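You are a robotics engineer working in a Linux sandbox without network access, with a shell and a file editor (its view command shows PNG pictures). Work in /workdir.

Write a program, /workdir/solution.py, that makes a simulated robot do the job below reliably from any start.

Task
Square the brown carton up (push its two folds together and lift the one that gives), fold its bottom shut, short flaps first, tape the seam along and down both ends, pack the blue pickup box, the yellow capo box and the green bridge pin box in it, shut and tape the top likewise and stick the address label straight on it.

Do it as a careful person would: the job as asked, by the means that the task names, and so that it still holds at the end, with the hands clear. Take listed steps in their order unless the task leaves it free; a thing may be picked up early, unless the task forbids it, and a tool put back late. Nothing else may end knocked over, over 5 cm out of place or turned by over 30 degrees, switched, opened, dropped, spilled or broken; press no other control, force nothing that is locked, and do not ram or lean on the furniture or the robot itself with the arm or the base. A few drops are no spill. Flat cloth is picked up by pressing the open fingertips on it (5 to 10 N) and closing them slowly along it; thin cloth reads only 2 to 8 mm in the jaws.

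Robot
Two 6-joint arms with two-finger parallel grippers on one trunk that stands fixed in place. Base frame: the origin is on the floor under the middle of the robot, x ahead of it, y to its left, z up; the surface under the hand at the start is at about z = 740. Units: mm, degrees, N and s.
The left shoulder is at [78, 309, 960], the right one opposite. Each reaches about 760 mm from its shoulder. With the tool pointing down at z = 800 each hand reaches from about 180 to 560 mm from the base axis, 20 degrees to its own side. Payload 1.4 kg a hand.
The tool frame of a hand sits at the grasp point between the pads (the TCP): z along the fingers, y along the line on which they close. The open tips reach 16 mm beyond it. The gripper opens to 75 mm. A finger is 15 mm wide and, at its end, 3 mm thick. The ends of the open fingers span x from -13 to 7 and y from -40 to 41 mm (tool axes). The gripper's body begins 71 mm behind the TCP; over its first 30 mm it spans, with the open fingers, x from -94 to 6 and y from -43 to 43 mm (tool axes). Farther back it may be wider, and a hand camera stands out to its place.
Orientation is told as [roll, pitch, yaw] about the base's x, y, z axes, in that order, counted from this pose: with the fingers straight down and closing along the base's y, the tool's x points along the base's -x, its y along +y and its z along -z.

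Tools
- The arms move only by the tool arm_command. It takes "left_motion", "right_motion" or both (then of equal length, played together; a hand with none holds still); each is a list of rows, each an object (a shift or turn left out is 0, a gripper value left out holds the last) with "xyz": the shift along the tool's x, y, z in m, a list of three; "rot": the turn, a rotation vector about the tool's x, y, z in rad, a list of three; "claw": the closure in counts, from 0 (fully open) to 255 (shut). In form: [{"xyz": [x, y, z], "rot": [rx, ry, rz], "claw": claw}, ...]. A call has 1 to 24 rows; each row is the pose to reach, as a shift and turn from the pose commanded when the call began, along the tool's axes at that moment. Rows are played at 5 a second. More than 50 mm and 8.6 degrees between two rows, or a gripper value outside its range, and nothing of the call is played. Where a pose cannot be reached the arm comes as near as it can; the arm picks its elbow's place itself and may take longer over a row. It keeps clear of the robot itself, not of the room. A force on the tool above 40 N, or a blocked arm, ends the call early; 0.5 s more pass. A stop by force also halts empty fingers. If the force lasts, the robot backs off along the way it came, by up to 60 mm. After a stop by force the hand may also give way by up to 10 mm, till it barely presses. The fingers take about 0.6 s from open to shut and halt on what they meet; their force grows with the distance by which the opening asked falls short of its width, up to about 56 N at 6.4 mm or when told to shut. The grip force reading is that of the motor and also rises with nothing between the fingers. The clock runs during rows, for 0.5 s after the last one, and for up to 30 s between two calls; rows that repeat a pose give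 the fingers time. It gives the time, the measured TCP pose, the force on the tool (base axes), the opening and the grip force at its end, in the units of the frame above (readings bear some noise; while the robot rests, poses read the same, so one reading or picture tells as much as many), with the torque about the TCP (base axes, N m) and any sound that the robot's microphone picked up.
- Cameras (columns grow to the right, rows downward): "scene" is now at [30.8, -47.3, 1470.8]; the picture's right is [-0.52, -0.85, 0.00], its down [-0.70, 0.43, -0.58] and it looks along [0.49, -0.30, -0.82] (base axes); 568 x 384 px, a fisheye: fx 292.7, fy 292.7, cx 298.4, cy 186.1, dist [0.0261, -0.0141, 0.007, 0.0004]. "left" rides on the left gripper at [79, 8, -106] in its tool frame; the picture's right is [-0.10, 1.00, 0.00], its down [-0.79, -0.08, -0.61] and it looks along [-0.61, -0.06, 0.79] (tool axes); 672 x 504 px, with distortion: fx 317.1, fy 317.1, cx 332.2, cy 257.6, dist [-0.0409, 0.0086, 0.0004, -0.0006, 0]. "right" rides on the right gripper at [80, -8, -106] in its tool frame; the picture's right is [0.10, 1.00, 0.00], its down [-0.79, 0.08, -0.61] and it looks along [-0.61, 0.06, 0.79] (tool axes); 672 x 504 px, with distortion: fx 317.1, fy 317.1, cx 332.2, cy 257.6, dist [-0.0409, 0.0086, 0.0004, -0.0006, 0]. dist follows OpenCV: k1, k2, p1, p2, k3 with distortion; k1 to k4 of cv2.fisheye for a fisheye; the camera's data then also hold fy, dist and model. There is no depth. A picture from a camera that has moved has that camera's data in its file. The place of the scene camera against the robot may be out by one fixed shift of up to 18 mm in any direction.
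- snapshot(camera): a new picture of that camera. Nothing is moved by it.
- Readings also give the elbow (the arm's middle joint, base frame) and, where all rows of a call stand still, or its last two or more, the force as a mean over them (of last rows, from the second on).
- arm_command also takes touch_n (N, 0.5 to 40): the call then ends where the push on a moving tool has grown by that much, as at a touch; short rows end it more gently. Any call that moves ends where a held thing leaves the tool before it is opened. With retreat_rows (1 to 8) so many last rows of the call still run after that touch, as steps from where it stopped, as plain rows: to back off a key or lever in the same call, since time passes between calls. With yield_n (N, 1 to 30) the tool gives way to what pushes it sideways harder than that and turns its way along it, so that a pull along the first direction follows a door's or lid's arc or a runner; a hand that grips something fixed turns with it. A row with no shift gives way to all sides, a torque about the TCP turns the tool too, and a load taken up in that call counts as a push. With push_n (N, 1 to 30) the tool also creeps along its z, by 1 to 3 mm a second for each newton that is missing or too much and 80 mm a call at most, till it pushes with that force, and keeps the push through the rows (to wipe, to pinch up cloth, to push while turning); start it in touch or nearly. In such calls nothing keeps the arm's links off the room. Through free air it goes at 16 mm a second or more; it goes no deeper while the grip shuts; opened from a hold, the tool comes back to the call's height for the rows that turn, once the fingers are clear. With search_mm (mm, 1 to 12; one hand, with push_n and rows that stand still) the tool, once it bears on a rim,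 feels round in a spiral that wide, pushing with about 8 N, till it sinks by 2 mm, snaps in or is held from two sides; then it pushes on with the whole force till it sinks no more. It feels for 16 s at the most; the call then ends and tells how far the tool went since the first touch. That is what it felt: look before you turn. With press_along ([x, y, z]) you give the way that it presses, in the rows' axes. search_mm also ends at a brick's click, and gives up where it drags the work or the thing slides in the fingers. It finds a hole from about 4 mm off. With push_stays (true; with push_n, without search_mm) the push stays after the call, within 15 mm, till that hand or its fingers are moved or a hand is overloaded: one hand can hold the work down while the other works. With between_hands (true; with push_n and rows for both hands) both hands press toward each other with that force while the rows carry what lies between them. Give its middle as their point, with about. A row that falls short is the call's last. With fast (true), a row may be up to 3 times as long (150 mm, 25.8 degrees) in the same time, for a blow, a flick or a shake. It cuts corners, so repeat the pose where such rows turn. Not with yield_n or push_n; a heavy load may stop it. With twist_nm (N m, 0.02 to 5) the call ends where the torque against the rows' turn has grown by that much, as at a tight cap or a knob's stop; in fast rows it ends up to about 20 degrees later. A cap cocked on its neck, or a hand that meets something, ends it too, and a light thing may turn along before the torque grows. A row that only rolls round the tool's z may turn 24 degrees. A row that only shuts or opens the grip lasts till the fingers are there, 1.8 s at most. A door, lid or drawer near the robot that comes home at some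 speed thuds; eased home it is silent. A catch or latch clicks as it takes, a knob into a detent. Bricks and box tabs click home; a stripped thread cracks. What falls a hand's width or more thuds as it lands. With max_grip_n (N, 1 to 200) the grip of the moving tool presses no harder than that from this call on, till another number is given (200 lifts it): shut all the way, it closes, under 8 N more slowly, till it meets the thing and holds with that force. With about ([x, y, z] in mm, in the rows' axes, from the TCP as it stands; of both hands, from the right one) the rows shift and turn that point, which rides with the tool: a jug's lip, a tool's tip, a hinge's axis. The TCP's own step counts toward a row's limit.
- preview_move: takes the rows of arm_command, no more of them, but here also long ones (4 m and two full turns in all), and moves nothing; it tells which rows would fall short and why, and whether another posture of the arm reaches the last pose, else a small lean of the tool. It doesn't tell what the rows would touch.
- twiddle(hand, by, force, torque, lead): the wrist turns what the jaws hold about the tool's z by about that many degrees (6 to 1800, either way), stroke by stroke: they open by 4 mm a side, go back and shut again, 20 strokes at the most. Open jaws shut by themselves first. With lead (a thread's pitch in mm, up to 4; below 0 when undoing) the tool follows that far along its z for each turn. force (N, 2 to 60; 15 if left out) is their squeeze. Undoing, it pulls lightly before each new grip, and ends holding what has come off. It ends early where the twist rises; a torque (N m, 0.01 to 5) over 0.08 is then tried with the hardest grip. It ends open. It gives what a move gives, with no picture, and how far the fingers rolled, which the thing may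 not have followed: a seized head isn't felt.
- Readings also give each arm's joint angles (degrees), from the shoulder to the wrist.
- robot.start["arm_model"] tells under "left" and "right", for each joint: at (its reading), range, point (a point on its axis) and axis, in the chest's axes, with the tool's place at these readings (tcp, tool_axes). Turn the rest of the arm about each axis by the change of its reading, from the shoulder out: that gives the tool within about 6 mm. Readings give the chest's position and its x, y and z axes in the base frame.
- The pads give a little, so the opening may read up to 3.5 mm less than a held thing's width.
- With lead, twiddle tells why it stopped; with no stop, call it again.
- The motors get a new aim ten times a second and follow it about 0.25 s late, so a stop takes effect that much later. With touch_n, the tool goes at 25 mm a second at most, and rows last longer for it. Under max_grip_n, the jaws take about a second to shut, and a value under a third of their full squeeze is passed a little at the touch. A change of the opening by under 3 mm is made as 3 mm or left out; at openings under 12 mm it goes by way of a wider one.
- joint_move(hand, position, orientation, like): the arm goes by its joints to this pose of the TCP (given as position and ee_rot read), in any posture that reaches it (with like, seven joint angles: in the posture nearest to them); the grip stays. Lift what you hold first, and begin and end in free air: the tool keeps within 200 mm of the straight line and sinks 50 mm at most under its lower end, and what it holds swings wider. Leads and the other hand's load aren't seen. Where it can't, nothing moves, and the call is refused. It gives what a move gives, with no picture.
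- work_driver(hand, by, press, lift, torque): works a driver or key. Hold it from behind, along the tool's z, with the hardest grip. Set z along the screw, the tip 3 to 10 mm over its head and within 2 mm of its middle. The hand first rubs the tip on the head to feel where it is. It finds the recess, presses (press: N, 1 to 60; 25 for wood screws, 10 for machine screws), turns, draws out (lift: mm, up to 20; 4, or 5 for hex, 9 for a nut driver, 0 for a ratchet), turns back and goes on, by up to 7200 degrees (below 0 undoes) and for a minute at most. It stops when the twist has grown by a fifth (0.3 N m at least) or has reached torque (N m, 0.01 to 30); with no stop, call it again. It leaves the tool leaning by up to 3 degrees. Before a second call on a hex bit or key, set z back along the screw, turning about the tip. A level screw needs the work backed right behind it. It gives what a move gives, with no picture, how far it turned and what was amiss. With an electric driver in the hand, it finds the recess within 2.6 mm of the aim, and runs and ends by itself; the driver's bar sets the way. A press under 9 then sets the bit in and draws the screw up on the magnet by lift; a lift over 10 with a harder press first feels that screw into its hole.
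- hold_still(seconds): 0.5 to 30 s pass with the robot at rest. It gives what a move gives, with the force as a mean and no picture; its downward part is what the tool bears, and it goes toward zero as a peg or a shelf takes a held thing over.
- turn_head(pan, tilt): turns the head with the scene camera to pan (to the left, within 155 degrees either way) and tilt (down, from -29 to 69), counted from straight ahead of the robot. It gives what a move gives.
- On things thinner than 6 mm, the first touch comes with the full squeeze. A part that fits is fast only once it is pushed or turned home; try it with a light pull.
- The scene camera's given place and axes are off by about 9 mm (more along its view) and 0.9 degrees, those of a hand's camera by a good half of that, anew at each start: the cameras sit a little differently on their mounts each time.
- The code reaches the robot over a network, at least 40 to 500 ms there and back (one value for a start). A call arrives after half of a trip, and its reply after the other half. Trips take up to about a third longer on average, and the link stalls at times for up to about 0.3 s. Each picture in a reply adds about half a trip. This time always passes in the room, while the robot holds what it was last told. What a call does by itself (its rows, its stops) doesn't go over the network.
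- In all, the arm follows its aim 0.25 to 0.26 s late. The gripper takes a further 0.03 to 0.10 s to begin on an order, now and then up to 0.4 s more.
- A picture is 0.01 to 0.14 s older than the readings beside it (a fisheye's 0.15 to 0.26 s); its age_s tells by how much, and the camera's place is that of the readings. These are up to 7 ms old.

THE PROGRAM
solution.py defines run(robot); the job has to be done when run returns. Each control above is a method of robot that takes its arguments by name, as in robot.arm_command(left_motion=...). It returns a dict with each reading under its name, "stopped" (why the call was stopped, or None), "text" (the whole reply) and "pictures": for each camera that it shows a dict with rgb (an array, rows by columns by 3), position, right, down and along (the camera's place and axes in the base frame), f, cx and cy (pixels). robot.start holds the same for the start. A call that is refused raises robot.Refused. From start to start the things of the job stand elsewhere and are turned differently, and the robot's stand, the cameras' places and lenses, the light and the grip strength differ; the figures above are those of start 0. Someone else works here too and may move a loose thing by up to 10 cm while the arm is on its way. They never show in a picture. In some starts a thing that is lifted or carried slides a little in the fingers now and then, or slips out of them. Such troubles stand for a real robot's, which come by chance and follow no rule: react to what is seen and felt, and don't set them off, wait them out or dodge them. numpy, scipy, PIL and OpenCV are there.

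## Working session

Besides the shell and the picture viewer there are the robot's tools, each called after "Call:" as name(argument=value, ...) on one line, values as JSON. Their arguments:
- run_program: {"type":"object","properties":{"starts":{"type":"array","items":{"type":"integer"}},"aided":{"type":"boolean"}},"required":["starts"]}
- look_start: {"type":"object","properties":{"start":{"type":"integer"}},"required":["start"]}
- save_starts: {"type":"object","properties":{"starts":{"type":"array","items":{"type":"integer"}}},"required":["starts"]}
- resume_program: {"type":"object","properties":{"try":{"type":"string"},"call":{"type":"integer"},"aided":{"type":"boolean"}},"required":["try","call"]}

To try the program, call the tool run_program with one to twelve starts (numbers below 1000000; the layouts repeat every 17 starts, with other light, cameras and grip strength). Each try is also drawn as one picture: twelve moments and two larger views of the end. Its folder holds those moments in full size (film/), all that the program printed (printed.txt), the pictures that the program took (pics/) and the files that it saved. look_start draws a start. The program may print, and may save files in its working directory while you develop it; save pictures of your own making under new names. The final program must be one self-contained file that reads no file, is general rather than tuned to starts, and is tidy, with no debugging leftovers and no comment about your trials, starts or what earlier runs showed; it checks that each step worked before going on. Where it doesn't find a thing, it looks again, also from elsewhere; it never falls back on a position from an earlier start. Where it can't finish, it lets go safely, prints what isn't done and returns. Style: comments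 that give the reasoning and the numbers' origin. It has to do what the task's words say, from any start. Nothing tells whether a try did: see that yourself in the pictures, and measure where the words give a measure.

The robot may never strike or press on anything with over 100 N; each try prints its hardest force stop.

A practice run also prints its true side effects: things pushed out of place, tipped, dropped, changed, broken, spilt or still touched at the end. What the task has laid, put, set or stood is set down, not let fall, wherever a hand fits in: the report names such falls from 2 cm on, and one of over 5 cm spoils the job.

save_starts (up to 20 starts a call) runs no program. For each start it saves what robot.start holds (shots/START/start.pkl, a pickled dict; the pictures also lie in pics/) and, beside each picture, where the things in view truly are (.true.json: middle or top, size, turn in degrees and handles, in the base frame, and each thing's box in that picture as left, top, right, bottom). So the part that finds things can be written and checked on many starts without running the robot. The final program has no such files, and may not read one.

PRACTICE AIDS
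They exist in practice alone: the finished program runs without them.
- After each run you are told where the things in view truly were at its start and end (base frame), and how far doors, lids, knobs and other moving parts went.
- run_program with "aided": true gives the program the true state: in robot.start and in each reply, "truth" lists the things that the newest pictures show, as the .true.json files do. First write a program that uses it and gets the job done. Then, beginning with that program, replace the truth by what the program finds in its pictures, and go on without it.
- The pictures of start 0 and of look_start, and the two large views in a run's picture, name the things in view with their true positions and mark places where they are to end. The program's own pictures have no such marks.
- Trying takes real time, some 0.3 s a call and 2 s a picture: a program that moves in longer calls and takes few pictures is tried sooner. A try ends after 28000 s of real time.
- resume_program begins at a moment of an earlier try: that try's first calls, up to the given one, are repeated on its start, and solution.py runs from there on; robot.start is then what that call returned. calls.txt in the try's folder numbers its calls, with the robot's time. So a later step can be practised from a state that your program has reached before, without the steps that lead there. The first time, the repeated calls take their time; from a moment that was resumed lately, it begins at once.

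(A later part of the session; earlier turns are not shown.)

View /workdir/tmp/a.png

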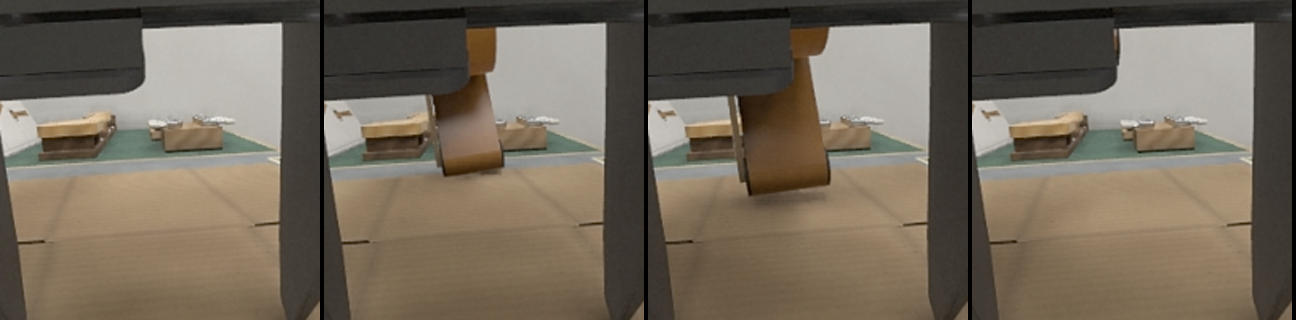

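```bash
cd /workdir; ls; cat dev/lib0.py
```

```text
dev
pics
runs
shots
solution.py
start0
tmp
import warnings; warnings.simplefilter('ignore')
import numpy as np, cv2, pickle, os, time
from scipy.spatial.transform import Rotation as Rot
R0=np.diag([-1.,1.,-1.])
def rpy(r,p,y): return Rot.from_euler('xyz',[r,p,y],degrees=True).as_matrix()@R0
def to_rpy(R): return Rot.from_matrix(R@R0).as_euler('xyz',degrees=True)
_log=open('log.txt','w',buffering=1) if os.path.exists('.link') else None
_print=print
def print(*a): _print(*a,file=_log)
class Bot:
    def __init__(s,robot):
        s.r=robot; s.last=robot.start; s.cmd={}
        for h in('left','right'): s.cmd[h]=s.pose(h)
        s.hist={}
        import glob
        if s.last['clock']>0:
            for f in sorted(glob.glob('/workdir/runs/*/cmd.pkl')):
                d=pickle.load(open(f,'rb'))
                if s.key() in d: s.cmd=d[s.key()]; print('cmd restored',f)
    def key(s): return (s.last['clock'],*s.last['left_position'],*s.last['right_position'])
    def save(s): s.hist[s.key()]=dict(s.cmd); pickle.dump(s.hist,open('cmd.pkl','wb'))
    def pose(s,h): return np.array(s.last[h+'_position'],float),rpy(*s.last[h+'_ee_rot'])
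    def move(s,left=None,right=None,step=40,turn=7.5,claw={},**kw):
        tg={h:t for h,t in(('left',left),('right',right)) if t is not None}
        n=1
        for h,(p,R) in tg.items():
            p0,Ra=s.cmd[h]
            n=max(n,int(np.ceil(np.linalg.norm(np.array(p)-p0)/step)),int(np.ceil(np.degrees(Rot.from_matrix(Ra.T@R).magnitude())/turn)))
        path={}
        for h,(p,R) in tg.items():
            p0,Ra=s.cmd[h]; rv=Rot.from_matrix(Ra.T@R).as_rotvec()
            path[h]=[(p0+(np.array(p)-p0)*(i+1)/n,Ra@Rot.from_rotvec(rv*(i+1)/n).as_matrix()) for i in range(n)]
        for h in tg:
            m=min(margin(h,p,R) for p,R in path[h])
            if m<0: print('UNREACHABLE',h,tg[h][0],m); return s.last
        for a in range(0,n,24):
            args={}
            for h in tg:
                p0,Ra=s.cmd[h]; rows=[]
                for p,R in path[h][a:a+24]:
                    row={'xyz':(Ra.T@(p-p0)/1000).tolist(),'rot':Rot.from_matrix(Ra.T@R).as_rotvec().tolist()}
                    if h in claw: row['claw']=claw[h]
                    rows.append(row)
                args[h+'_motion']=rows; s.cmd[h]=path[h][a:a+24][-1]
            s.last=s.r.arm_command(**args,**kw)
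            if s.last['stopped']:
                print('STOP',s.last['stopped'])
                for h in ('left','right'): s.cmd[h]=s.pose(h)
                break
        s.save()
        for h in tg:
            p,R=s.pose(h); q=ik(h,*s.cmd[h]); dq=None if q is None else q-np.delete(s.last[h+'_joint angles'],2); print(h[0],'cmd',s.cmd[h][0],'got',p,s.last[h+'_ee_rot'],'F',s.last[h+'_contact_force'],'w',s.last[h+'_grip_width'],'dq',dq)
        return s.last

    def servo(s,n=2,gain=1.,**tg):
        s.move(**tg)
        for i in range(n):
            new={}
            for h,(p,R) in tg.items():
                pm,Rm=s.pose(h); pc,Rc=s.cmd[h]; new[h]=(pc+gain*(p-pm),Rot.from_rotvec(gain*Rot.from_matrix(R@Rm.T).as_rotvec()).as_matrix()@Rc)
            s.move(**new)
        return s.last
    def rel(s,step=10,**kw):
        tg={h:(s.cmd[h][0]+np.array(kw.pop(h)),s.cmd[h][1]) for h in('left','right') if h in kw}
        return s.move(step=step,**tg,**kw)
def Rx(a): a=np.radians(a); c,s=np.cos(a),np.sin(a); return np.array([[1,0,0],[0,c,-s],[0,s,c]])
def Ry(a): a=np.radians(a); c,s=np.cos(a),np.sin(a); return np.array([[c,0,s],[0,1,0],[-s,0,c]])
def Rz(a): a=np.radians(a); c,s=np.cos(a),np.sin(a); return np.array([[c,-s,0],[s,c,0],[0,0,1]])
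T0=np.array([[0,0,1.],[0,1,0],[-1,0,0]])
SG={'left':-1,'right':1}
LO=np.array([-148,-88,2,-88,2,-118.]); HI=np.array([173,118,175,88,178,118.])
L3=np.hypot(245,60); A3=np.degrees(np.arctan2(60,245))
def ik(h,p,R):
    sg=SG[h]; W=np.array(p,float)-166.3*R[:,2]-44*R[:,0]-[60,-300*sg,960]
    yaw=np.degrees(np.arctan2(W[1],W[0])); M=Rz(-yaw)@R@T0.T
    psi=np.degrees(np.arcsin(np.clip(M[1,0],-1,1))); phi=np.degrees(np.arctan2(-M[2,0],M[0,0]))
    N=Rz(-psi)@Ry(-phi)@M; roll=np.degrees(np.arctan2(N[2,1],N[1,1]))
    r=np.hypot(W[0],W[1])-20-74*np.cos(np.radians(phi)); z=W[2]+74*np.sin(np.radians(phi))
    d=np.hypot(r,z); c=(264**2+d*d-L3**2)/(2*264*d)
    if abs(c)>1: return None
    q2=90-np.degrees(np.arctan2(z,r))-np.degrees(np.arccos(c))
    e=264*np.array([np.sin(np.radians(q2)),np.cos(np.radians(q2))])
    fa=-np.degrees(np.arctan2(z-e[1],r-e[0]))+A3
    return np.array([sg*yaw,q2,fa-q2+90,phi-fa,90-sg*psi,sg*roll])
def margin(h,p,R):
    q=ik(h,p,R)
    return -99 if q is None else min((q-LO).min(),(HI-q).min())
CAM={'left':np.array([79,8,-106.]),'right':np.array([80,-8,-106.])}
def look(h,target,dist,R,ang=20):
    d=R@np.array([-np.sin(np.radians(ang)),0,np.cos(np.radians(ang))])
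    return np.array(target,float)-d*dist-R@CAM[h],R

def tr(r,name):
    for t in r.get('truth',[]):
        if t['name']==name: return t
def state(r):
    o=[]
    for t in r.get('truth',[]):
        n=t['name']
        if n=='brown carton': o.insert(0,f"C{t['centre']} y{t['yaw']} t{t['tilt']}")
        elif n.startswith('brown carton') and 'now' in t: o.append(''.join(w[0] for w in n.split()[2:]).upper()+f"={t['now']:.0f}")
    print('   ',r.get('clock'),' '.join(o[:1]+sorted(o[1:])))
np.set_printoptions(precision=1,suppress=True)
KP=np.array([80,80,80,10,10,10.])
def fk(h,q,jac=False):
    sg=SG[h]; R=Rz(sg*q[0]); p=np.array([60,-300*sg,960.]); pts=[p]; ax=[np.array([0,0,sg*1.])]
    p=p+R@[20,0,0]; pts.append(p); ax.append(R[:,1]); R=R@Ry(q[1])
    p=p+R@[0,0,264]; pts.append(p); ax.append(R[:,1]); R=R@Ry(q[2]-90)
    p=p+R@[245,0,60]; pts.append(p); ax.append(R[:,1]); R=R@Ry(q[3])
    p=p+R@[74,0,0]; pts.append(p); ax.append(-sg*R[:,2]); R=R@Rz(-sg*(q[4]-90))
    pts.append(p); ax.append(sg*R[:,0]); R=R@Rx(sg*q[5])
    p=p+R@[166.3,0,-44]; R=R@T0
    if jac: return np.array([np.r_[np.cross(a,(p-o)/1000),a] for a,o in zip(ax,pts)]).T
    return p,R
def lean(h,p,R,F,M=(0,0,0)):
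    q=ik(h,p,R); J=fk(h,q,True)
    return fk(h,q+np.degrees(J.T@np.r_[F,M]/KP))
def _play(s,left=None,right=None,claw={},**kw):
    path={h:t for h,t in(('left',left),('right',right)) if t is not None}
    n=max(len(t) for t in path.values())
    for h in path:
        path[h]=list(path[h])+[path[h][-1]]*(n-len(path[h]))
        m=[margin(h,p,R) for p,R in path[h]]
        if min(m)<0: print('UNREACHABLE',h,np.array(m)); return s.last
    for a in range(0,n,24):
        args={}
        for h in path:
            p0,Ra=s.cmd[h]; rows=[]
            for p,R in path[h][a:a+24]:
                row={'xyz':(Ra.T@(p-p0)/1000).tolist(),'rot':Rot.from_matrix(Ra.T@R).as_rotvec().tolist()}
                if h in claw: row['claw']=claw[h]
                rows.append(row)
            args[h+'_motion']=rows; s.cmd[h]=path[h][a:a+24][-1]
        s.last=s.r.arm_command(**args,**kw)
        if s.last['stopped']:
            print('STOP',s.last['stopped'])
            for h in ('left','right'): s.cmd[h]=s.pose(h)
            break
    s.save()
    for h in path: print(h[0],'cmd',s.cmd[h][0],'got',s.pose(h)[0],s.last[h+'_ee_rot'],'F',s.last[h+'_contact_force'],'w',s.last[h+'_grip_width'])
    return s.last
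Bot.play=_play
def seg(a,b,step=40,turn=7.5):
    (p0,Ra),(p,R)=a,b; rv=Rot.from_matrix(Ra.T@R).as_rotvec(); p=np.array(p,float)
    n=max(1,int(np.ceil(np.linalg.norm(p-p0)/step)),int(np.ceil(np.degrees(np.linalg.norm(rv))/turn)))
    return [(p0+(p-p0)*(i+1)/n,Ra@Rot.from_rotvec(rv*(i+1)/n).as_matrix()) for i in range(n)]
def via(a,pts,step=40,turn=7.5):
    o=[]
    for q in pts: o+=seg(a,q,step,turn); a=o[-1]
    return o
def tip(p,R): return np.array(p,float)-17*R[:,2],R
Z=np.array([0,0,1.])
def frame(tz,tx):
    tz=np.array(tz,float)/np.linalg.norm(tz); tx=np.array(tx,float)-tz*(tz@tx); tx/=np.linalg.norm(tx)
    return np.array([tx,np.cross(tz,tx),tz]).T
def side_pose(h,c,yaw,phi,beta,gap=0,cam=1):
    u=Rz(yaw)[:,0]; v=Rz(yaw)[:,1]; n=-SG[h]*u
    w=np.cos(np.radians(phi))*v+np.sin(np.radians(phi))*Z
    R=frame(np.cos(np.radians(beta))*n+np.sin(np.radians(beta))*w,cam*n)
    return tip(c-n*(113.5+gap),R)
SL=22
def gunpose(roller,s,al,slant=SL,off=(-213,37,0)):
    a=np.radians(al); gx=-np.sin(a)*s-np.cos(a)*Z; gy=-np.cos(a)*s+np.sin(a)*Z
    G=np.array([gx,gy,np.cross(gx,gy)]).T
    return roller+G@off, G@Rz(188)@rpy(0,slant,0)
def grab_gun(b,robot):
    g={'yaw':2,'handles':[[327,-545.5,769]]}
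    for d in range(0,40,2):
        R=Rz(g['yaw']+188+d)@rpy(0,SL,0); p=np.array(g['handles'][0])+Rz(g['yaw']+8)@[25,0,0]
        if min(margin('right',p,R),margin('right',p+Z*90,R))>3: break
    print('misalign',d)
    b.move(right=(p+Z*90,R),claw={'right':80}); b.servo(right=(p+Z*40,R),n=1)
    b.rel(right=[0,0,-40]); robot.snapshot(camera='right')
    b.play(right=[b.cmd['right']]*5,claw={'right':255})
    b.rel(right=[0,0,100],step=20); r=robot.snapshot(camera='right');  r=robot.snapshot(camera='scene'); print(tr(r,'red tape gun'))
def jseg(h,a,b,step=42,turn=7.5):
    qa,qb=ik(h,*a),ik(h,*b)
    for n in range(1,99):
        ps=[fk(h,qa+(qb-qa)*i/n) for i in range(n+1)]
        if all(np.linalg.norm(p[0]-q[0])<step and np.degrees(Rot.from_matrix(p[1].T@q[1]).magnitude())<turn for p,q in zip(ps,ps[1:])): return ps[1:]
def _jmove(s,claw={},**tg):
    return s.play(claw=claw,**{h:jseg(h,s.cmd[h],t) for h,t in tg.items()})
Bot.jmove=_jmove
def stow(b):
    b.jmove(right=([90,-560,950],rpy(0,0,-120)),left=([90,560,950],rpy(0,0,85)))
HG=Rz(188)@rpy(0,SL,0)
def guncmd(roller,s,al,F=(0,0,0),HG=HG,off=np.array([-213,37,0.])):
    a=np.radians(al); gx=-np.sin(a)*s-np.cos(a)*Z; gy=-np.cos(a)*s+np.sin(a)*Z
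    G=np.array([gx,gy,np.cross(gx,gy)]).T
    p=roller+G@off; R=G@HG; W=np.array([0,0,4.2]); F=np.array(F,float)
    return lean('right',p,R,F+W,np.cross(G@[80,25,0],W)/1000+np.cross(roller-p,F)/1000)
def gunnow(b,r=None):
    p,R=b.pose('right'); G=R@HG.T; o='roller',p-G@[-213,37,0],'gz',G[:,2]*100,'al',round(np.degrees(np.arctan2(-G[1,0],-G[2,0])),1)
    g=tr(r or b.last,'red tape gun')
    if g: o+=('true-read: handle',np.array(g['handles'][0])-(p+G@[-25,-3.5,0]),'centre',np.array(g['centre'])-(p+G@[68.4,14.8,0]))
    print(*o)
```

```bash
cd /workdir; ls runs tmp | head -150; cat dev/lg.sh dev/short.sh dev/mont.py dev/crop.py; ls runs/023_start11 runs/023_start11/pics; cat shots/11/pics/*scene*.true.json | head -c 5000
```

```text
runs:
002_start0
003_start0
004_start0
005_start0
006_start11
007_start11
008_start11
009_start11
010_start11
011_start11
012_start11
013_start11
014_start11
015_start11
016_start11
017_start11
018_start11
018_start28
018_start45
019_start11
020_start11
021_start11
022_start11
023_start11
024_start11
025_start11

tmp:
a.png
geo.py
m.png
m2.png
m3.png
run.py
s0big.png
scenes0.png
scenes1.png
t.py
top.py
#!/bin/bash
D=${3:-$(/workdir/dev/short.sh)}; sed 's/[A-Z][BT]F=-\?[01] //g; s/^\([lr]\) cmd.*got/\1/; s/ dq .*//' $D/log.txt | tail -n ${1:-40} | cut -c1-${2:-130}
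#!/bin/bash
# newest run folder
ls -dt /workdir/runs/*/ | head -1
import sys,cv2,numpy as np,os
# mont.py out cols scale files... (suffix :r rotates by 180)
out,cols,sc=sys.argv[1],int(sys.argv[2]),float(sys.argv[3]); ims=[]
for f in sys.argv[4:]:
    rot=f.endswith(':r'); f=f[:-2] if rot else f
    im=cv2.imread(f)
    if rot: im=im[::-1,::-1].copy()
    im=cv2.resize(im,None,fx=sc,fy=sc,interpolation=cv2.INTER_CUBIC if sc>1 else cv2.INTER_AREA)
    cv2.putText(im,os.path.basename(f)[:-4],(4,16),0,.5,(0,255,255),1); ims.append(im)
H=max(i.shape[0] for i in ims); W=max(i.shape[1] for i in ims)
ims=[cv2.copyMakeBorder(i,0,H-i.shape[0],0,W-i.shape[1],0) for i in ims]
while len(ims)%cols: ims.append(np.zeros_like(ims[0]))
cv2.imwrite(out,np.vstack([np.hstack(ims[i:i+cols]) for i in range(0,len(ims),cols)]))
import sys,cv2,numpy as np
# crop.py out scale file[:r],x0,y0,x1,y1 ...   (coordinates after the optional 180 deg turn)
out,sc=sys.argv[1],float(sys.argv[2]); ims=[]
for a in sys.argv[3:]:
    f,*b=a.split(','); x0,y0,x1,y1=map(int,b)
    im=cv2.imread(f[:-2] if f.endswith(':r') else f)
    if f.endswith(':r'): im=im[::-1,::-1]
    im=cv2.resize(im[y0:y1,x0:x1],None,fx=sc,fy=sc,interpolation=cv2.INTER_CUBIC)
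    im=(255*(im/255.)**0.7).astype(np.uint8); ims.append(im)
H=max(i.shape[0] for i in ims)
cv2.imwrite(out,np.hstack([cv2.copyMakeBorder(i,0,H-i.shape[0],0,4,0) for i in ims]))
runs/023_start11:
calls.txt
film
film.png
log.txt
pics
printed.txt
solution.py

runs/023_start11/pics:
000_left.json
000_left.png
000_right.json
000_right.png
000_scene.json
000_scene.png
005_scene.json
005_scene.png
011_right.json
011_right.png
014_right.json
014_right.png
015_scene.json
015_scene.png
020_scene.json
020_scene.png
024_left.json
024_left.png
029_left.json
029_left.png
035_left.json
035_left.png
037_left.json
037_left.png
040_left.json
040_left.png
042_left.json
042_left.png
044_left.json
044_left.png
045_scene.json
045_scene.png
{"time_s": 0.0, "things": [{"name": "brown carton", "centre": [386.0, -157.0, 742.0], "size": [220.0, 101.0, 4.0], "yaw": -86.0, "tilt": 0, "foot_top_z": [740.0, 743.0]}, {"name": "blue pickup box", "centre": [261.0, 81.0, 758.0], "size": [100.0, 52.0, 36.0], "yaw": 111.0, "tilt": 0, "foot_top_z": [740.0, 776.0], "box": [275, 200, 318, 229]}, {"name": "brown carton inside", "top": [342.0, -160.0, 818.0], "size": [208.0, 138.0], "yaw": -86.0}, {"name": "yellow capo box", "centre": [411.0, 72.0, 754.0], "size": [95.0, 48.0, 28.0], "yaw": 136.0, "tilt": 0, "foot_top_z": [740.0, 768.0], "box": [292, 150, 330, 182]}, {"name": "green bridge pin box", "centre": [453.0, 190.0, 753.0], "size": [70.0, 42.0, 26.0], "yaw": 128.0, "tilt": 0, "foot_top_z": [740.0, 766.0], "box": [259, 134, 288, 158]}, {"name": "address label", "centre": [584.0, 97.0, 815.0], "size": [76.0, 114.0, 0.0], "yaw": -85.0, "tilt": 0, "foot_top_z": [814.0, 816.0], "box": [300, 88, 329, 119]}, {"name": "knurled brass nut", "centre": [256.0, 400.0, 756.0], "size": [15.0, 15.0, 5.0], "yaw": -90.0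, "tilt": 0, "foot_top_z": [754.0, 759.0]}, {"name": "chrome dome knob", "centre": [310.0, 410.0, 749.0], "size": [19.0, 19.0, 19.0], "yaw": -90.0, "tilt": 0, "foot_top_z": [740.0, 759.0], "box": [185, 171, 192, 180]}, {"name": "knurled brass nut", "centre": [256.0, 350.0, 756.0], "size": [15.0, 15.0, 5.0], "yaw": -90.0, "tilt": 0, "foot_top_z": [754.0, 759.0]}, {"name": "new potentiometer", "centre": [363.0, 417.0, 758.0], "size": [30.0, 24.0, 36.0], "yaw": -90.0, "tilt": 0, "foot_top_z": [740.0, 776.0], "box": [187, 153, 199, 164]}, {"name": "chrome dome knob", "centre": [310.0, 350.0, 749.0], "size": [19.0, 19.0, 19.0], "yaw": -90.0, "tilt": 0, "foot_top_z": [740.0, 759.0], "box": [204, 175, 211, 184]}, {"name": "nut rail", "centre": [256.0, 350.0, 747.0], "size": [150.0, 30.0, 14.0], "yaw": -90.0, "tilt": 0, "foot_top_z": [740.0, 754.0], "box": [176, 187, 228, 208]}, {"name": "brown carton left bottom flap", "centre": [299.0, -128.0, 748.0], "handles": [[271.0, -154.0, 749.0]], "moves": "turns", "axis": [0.06, -1.0, 0.03], "pivot": [337.0, -125.0, 748.0], "now": 0.0, "shut_open": [90.0, 0.0], "box": [348, 200, 403, 236]}, {"name": "brown carton front bottom flap", "centre": [298.0, -163.0, 742.0], "handles": [[266.0, -129.0, 742.0]], "moves": "turns", "axis": [-0.06, 1.0, 0.0], "pivot": [336.0, -161.0, 742.0], "now": 0.0, "shut_open": [90.0, 0.0], "box": [347, 209, 426, 242]}, {"name": "new potentiometer", "centre": [363.0, 349.0, 758.0], "size": [30.0, 24.0, 36.0], "yaw": -90.0, "tilt": 0, "foot_top_z": [740.0, 776.0], "box": [208, 157, 219, 168]}, {"name": "knurled brass nut", "centre": [256.0, 300.0, 756.0], "size": [15.0, 15.0, 5.0], "yaw": -90.0, "tilt": 0, "foot_top_z": [754.0, 759.0]}]}
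```

View /workdir/start0/pics/000_scene.png

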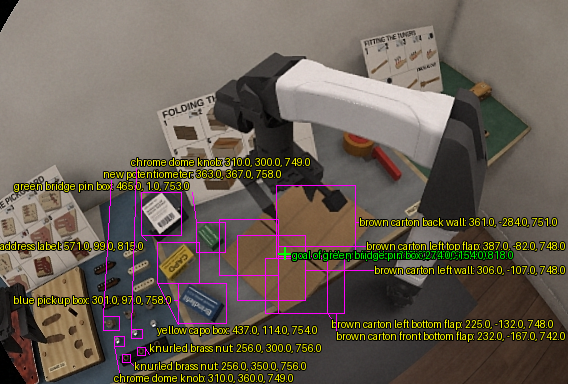

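```bash
cd /workdir; python dev/mont.py tmp/m.png 2 1.0 runs/023_start11/pics/011_right.png:r runs/023_start11/pics/014_right.png:r runs/023_start11/pics/029_left.png:r runs/023_start11/pics/037_left.png:r; ls runs/02[0-5]*/pics | grep -v json | tr '\n' ' '; cat runs/023_start11/calls.txt | cut -c1-100 | head -30
```

```text
runs/020_start11/pics: 000_left.png 000_right.png 000_scene.png 003_scene.png 004_scene.png  runs/021_start11/pics: 000_left.png 000_right.png 000_scene.png 005_scene.png 006_scene.png  runs/022_start11/pics: 000_left.png 000_right.png 000_scene.png 005_scene.png 011_right.png 014_right.png 015_scene.png 016_scene.png 020_left.png 024_left.png 025_left.png 027_left.png 028_left.png 029_left.png 030_left.png 031_scene.png  runs/023_start11/pics: 000_left.png 000_right.png 000_scene.png 005_scene.png 011_right.png 014_right.png 015_scene.png 020_scene.png 024_left.png 029_left.png 035_left.png 037_left.png 040_left.png 042_left.png 044_left.png 045_scene.png  runs/024_start11/pics: 048_left.png 049_scene.png 051_left.png 052_scene.png 054_left.png 055_scene.png 057_left.png 058_scene.png 059_scene.png  runs/025_start11/pics: 062_left.png 063_scene.png 069_left.png 070_scene.png 076_left.png 077_scene.png 080_left.png 081_scene.png 1 1.6 s turn_head
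2 4.0 s arm_command
3 6.9 s arm_command
4 7.1 s snapshot
5 9.4 s arm_command
6 10.5 s arm_command
7 11.6 s arm_command
8 13.2 s arm_command
9 13.4 s snapshot
10 15.5 s arm_command
11 17.2 s arm_command
12 17.4 s snapshot
13 17.8 s snapshot
14 23.4 s arm_command
15 25.8 s arm_command
16 26.9 s arm_command
17 27.1 s snapshot
18 32.8 s arm_command
19 34.3 s arm_command
20 34.5 s snapshot
21 36.2 s arm_command
22 37.9 s arm_command
23 39.0 s arm_command
24 39.3 s snapshot
25 41.3 s arm_command
26 42.9 s arm_command
27 44.2 s arm_command
28 45.5 s arm_command
29 45.7 s snapshot
30 47.8 s arm_command
```

View /workdir/tmp/m.png

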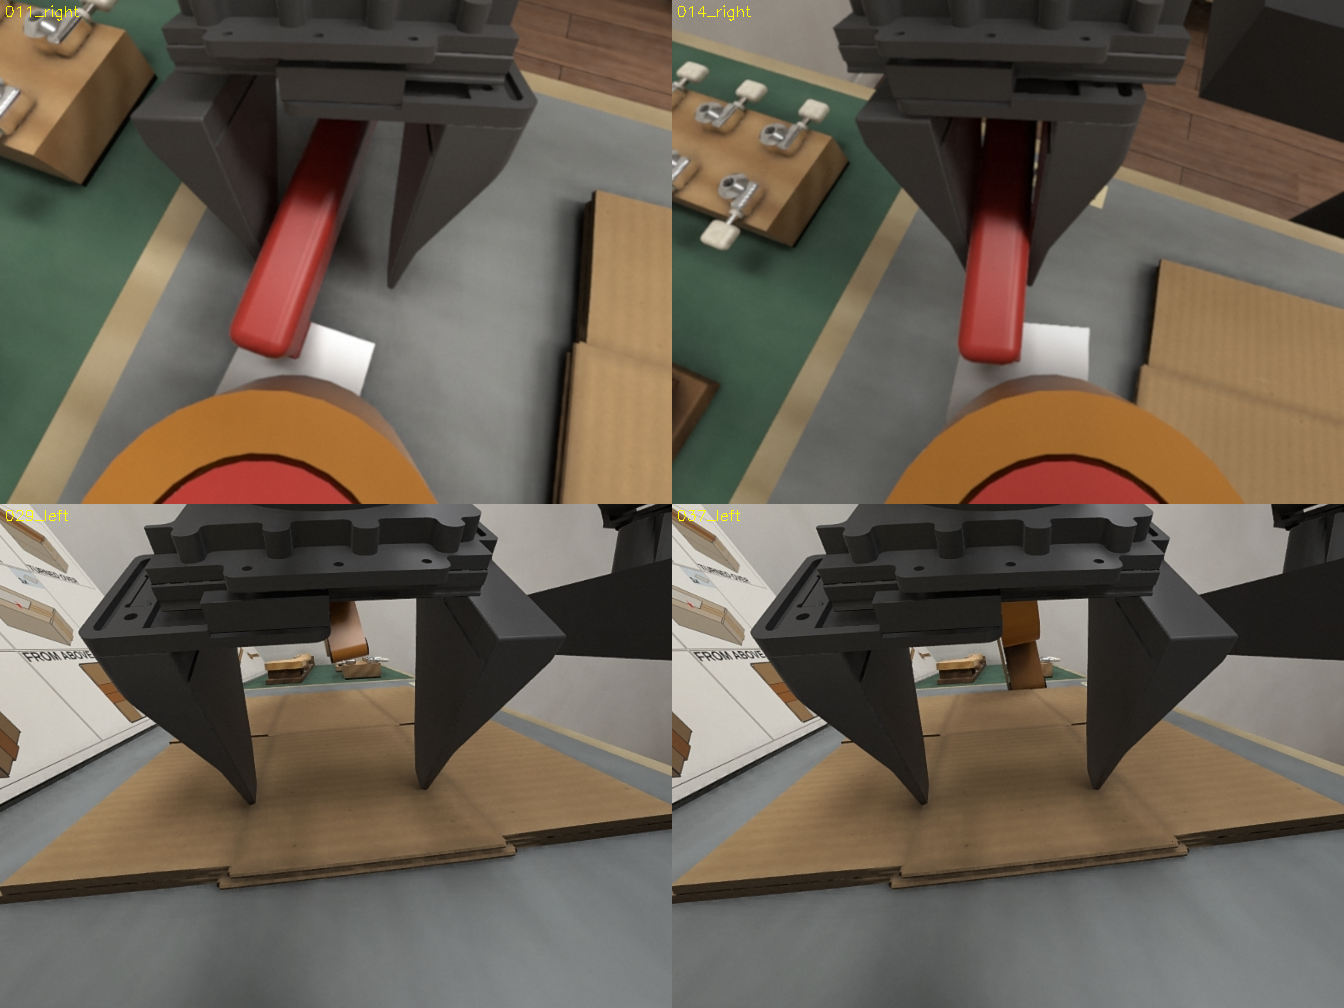

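```bash
cd /workdir; ls runs/00[2-7]*/pics | grep -v json | tr '\n' ' '; echo; python dev/mont.py tmp/m.png 4 0.5 $(ls runs/00[2-5]*/pics/*right.png | grep -v 000_ | head -16 | sed 's/$/:r/')
```

```text
runs/002_start0/pics: 000_left.png 000_right.png 000_scene.png 002_right.png 005_right.png 008_right.png 010_left.png  runs/003_start0/pics: 000_left.png 000_right.png 000_scene.png 002_right.png 004_right.png 007_right.png 009_right.png 011_right.png 014_right.png 016_right.png 018_right.png 021_left.png 023_left.png 025_left.png 029_left.png 032_left.png 034_left.png 037_left.png  runs/004_start0/pics: 000_left.png 000_right.png 000_scene.png 002_right.png 004_right.png 007_right.png 009_right.png 014_right.png 016_right.png 018_left.png 021_left.png 023_left.png 025_left.png 026_scene.png  runs/005_start0/pics: 000_left.png 000_right.png 000_scene.png 002_right.png 004_right.png 007_right.png 011_right.png 014_right.png 016_left.png 018_left.png 021_left.png 023_left.png 024_scene.png  runs/006_start11/pics: 000_left.png 000_right.png 000_scene.png 003_scene.png  runs/007_start11/pics: 000_left.png 000_right.png 000_scene.png 003_scene.png 005_scene.png 006_left.png 007_right.png 013_scene.png 016_scene.png 021_scene.png 024_scene.png 028_scene.png 
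```

View /workdir/tmp/m.png

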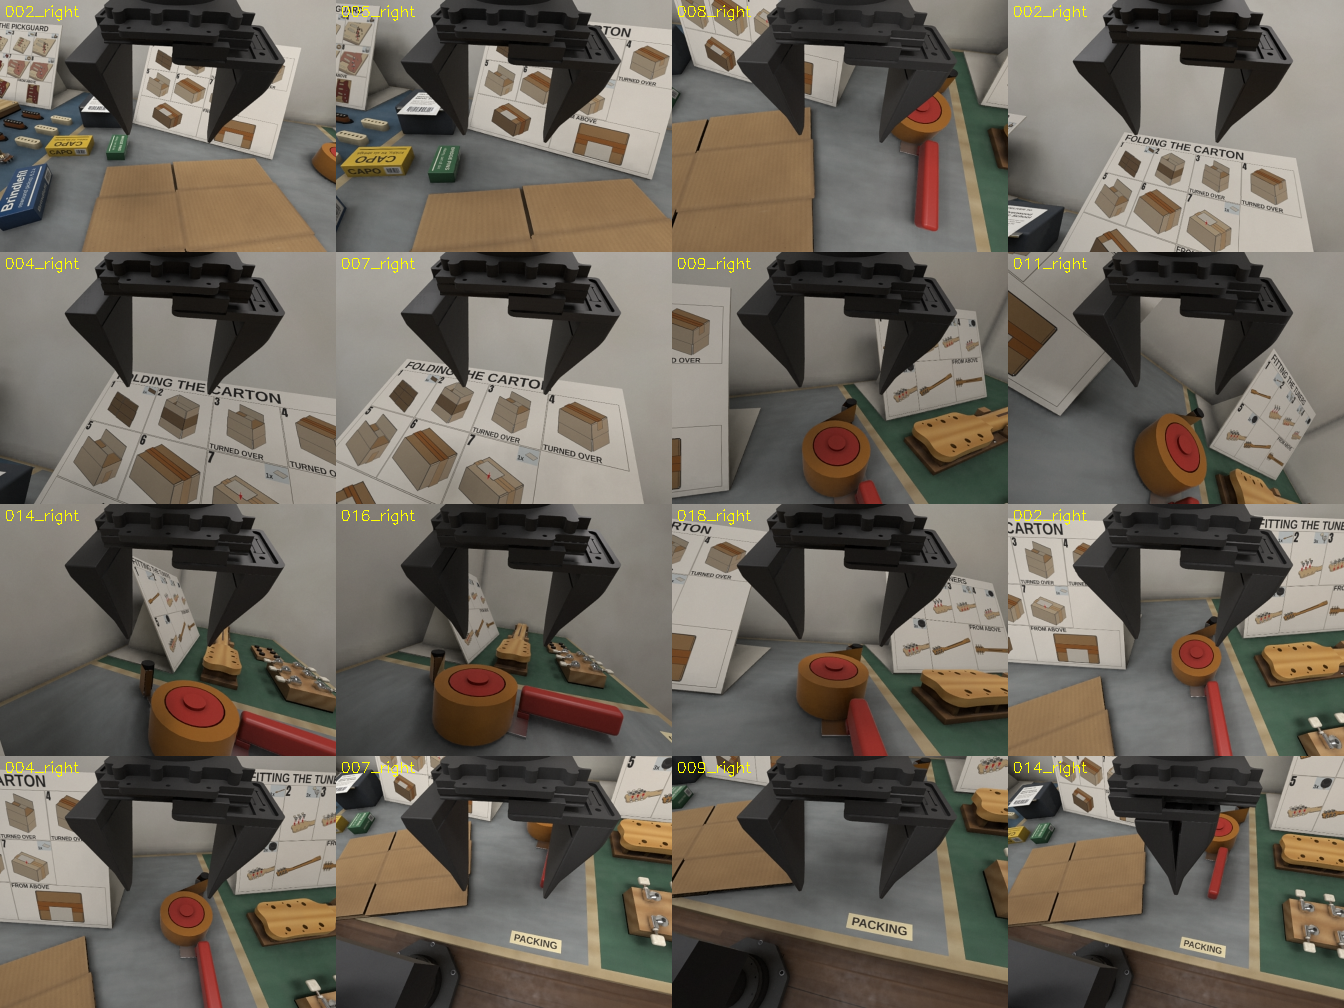

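```bash
cd /workdir; python dev/crop.py tmp/m.png 3 runs/003_start0/pics/009_right.png:r,240,250,420,504 runs/003_start0/pics/014_right.png:r,250,280,420,504 runs/003_start0/pics/016_right.png:r,160,260,330,490
```

```text
(no output)
```

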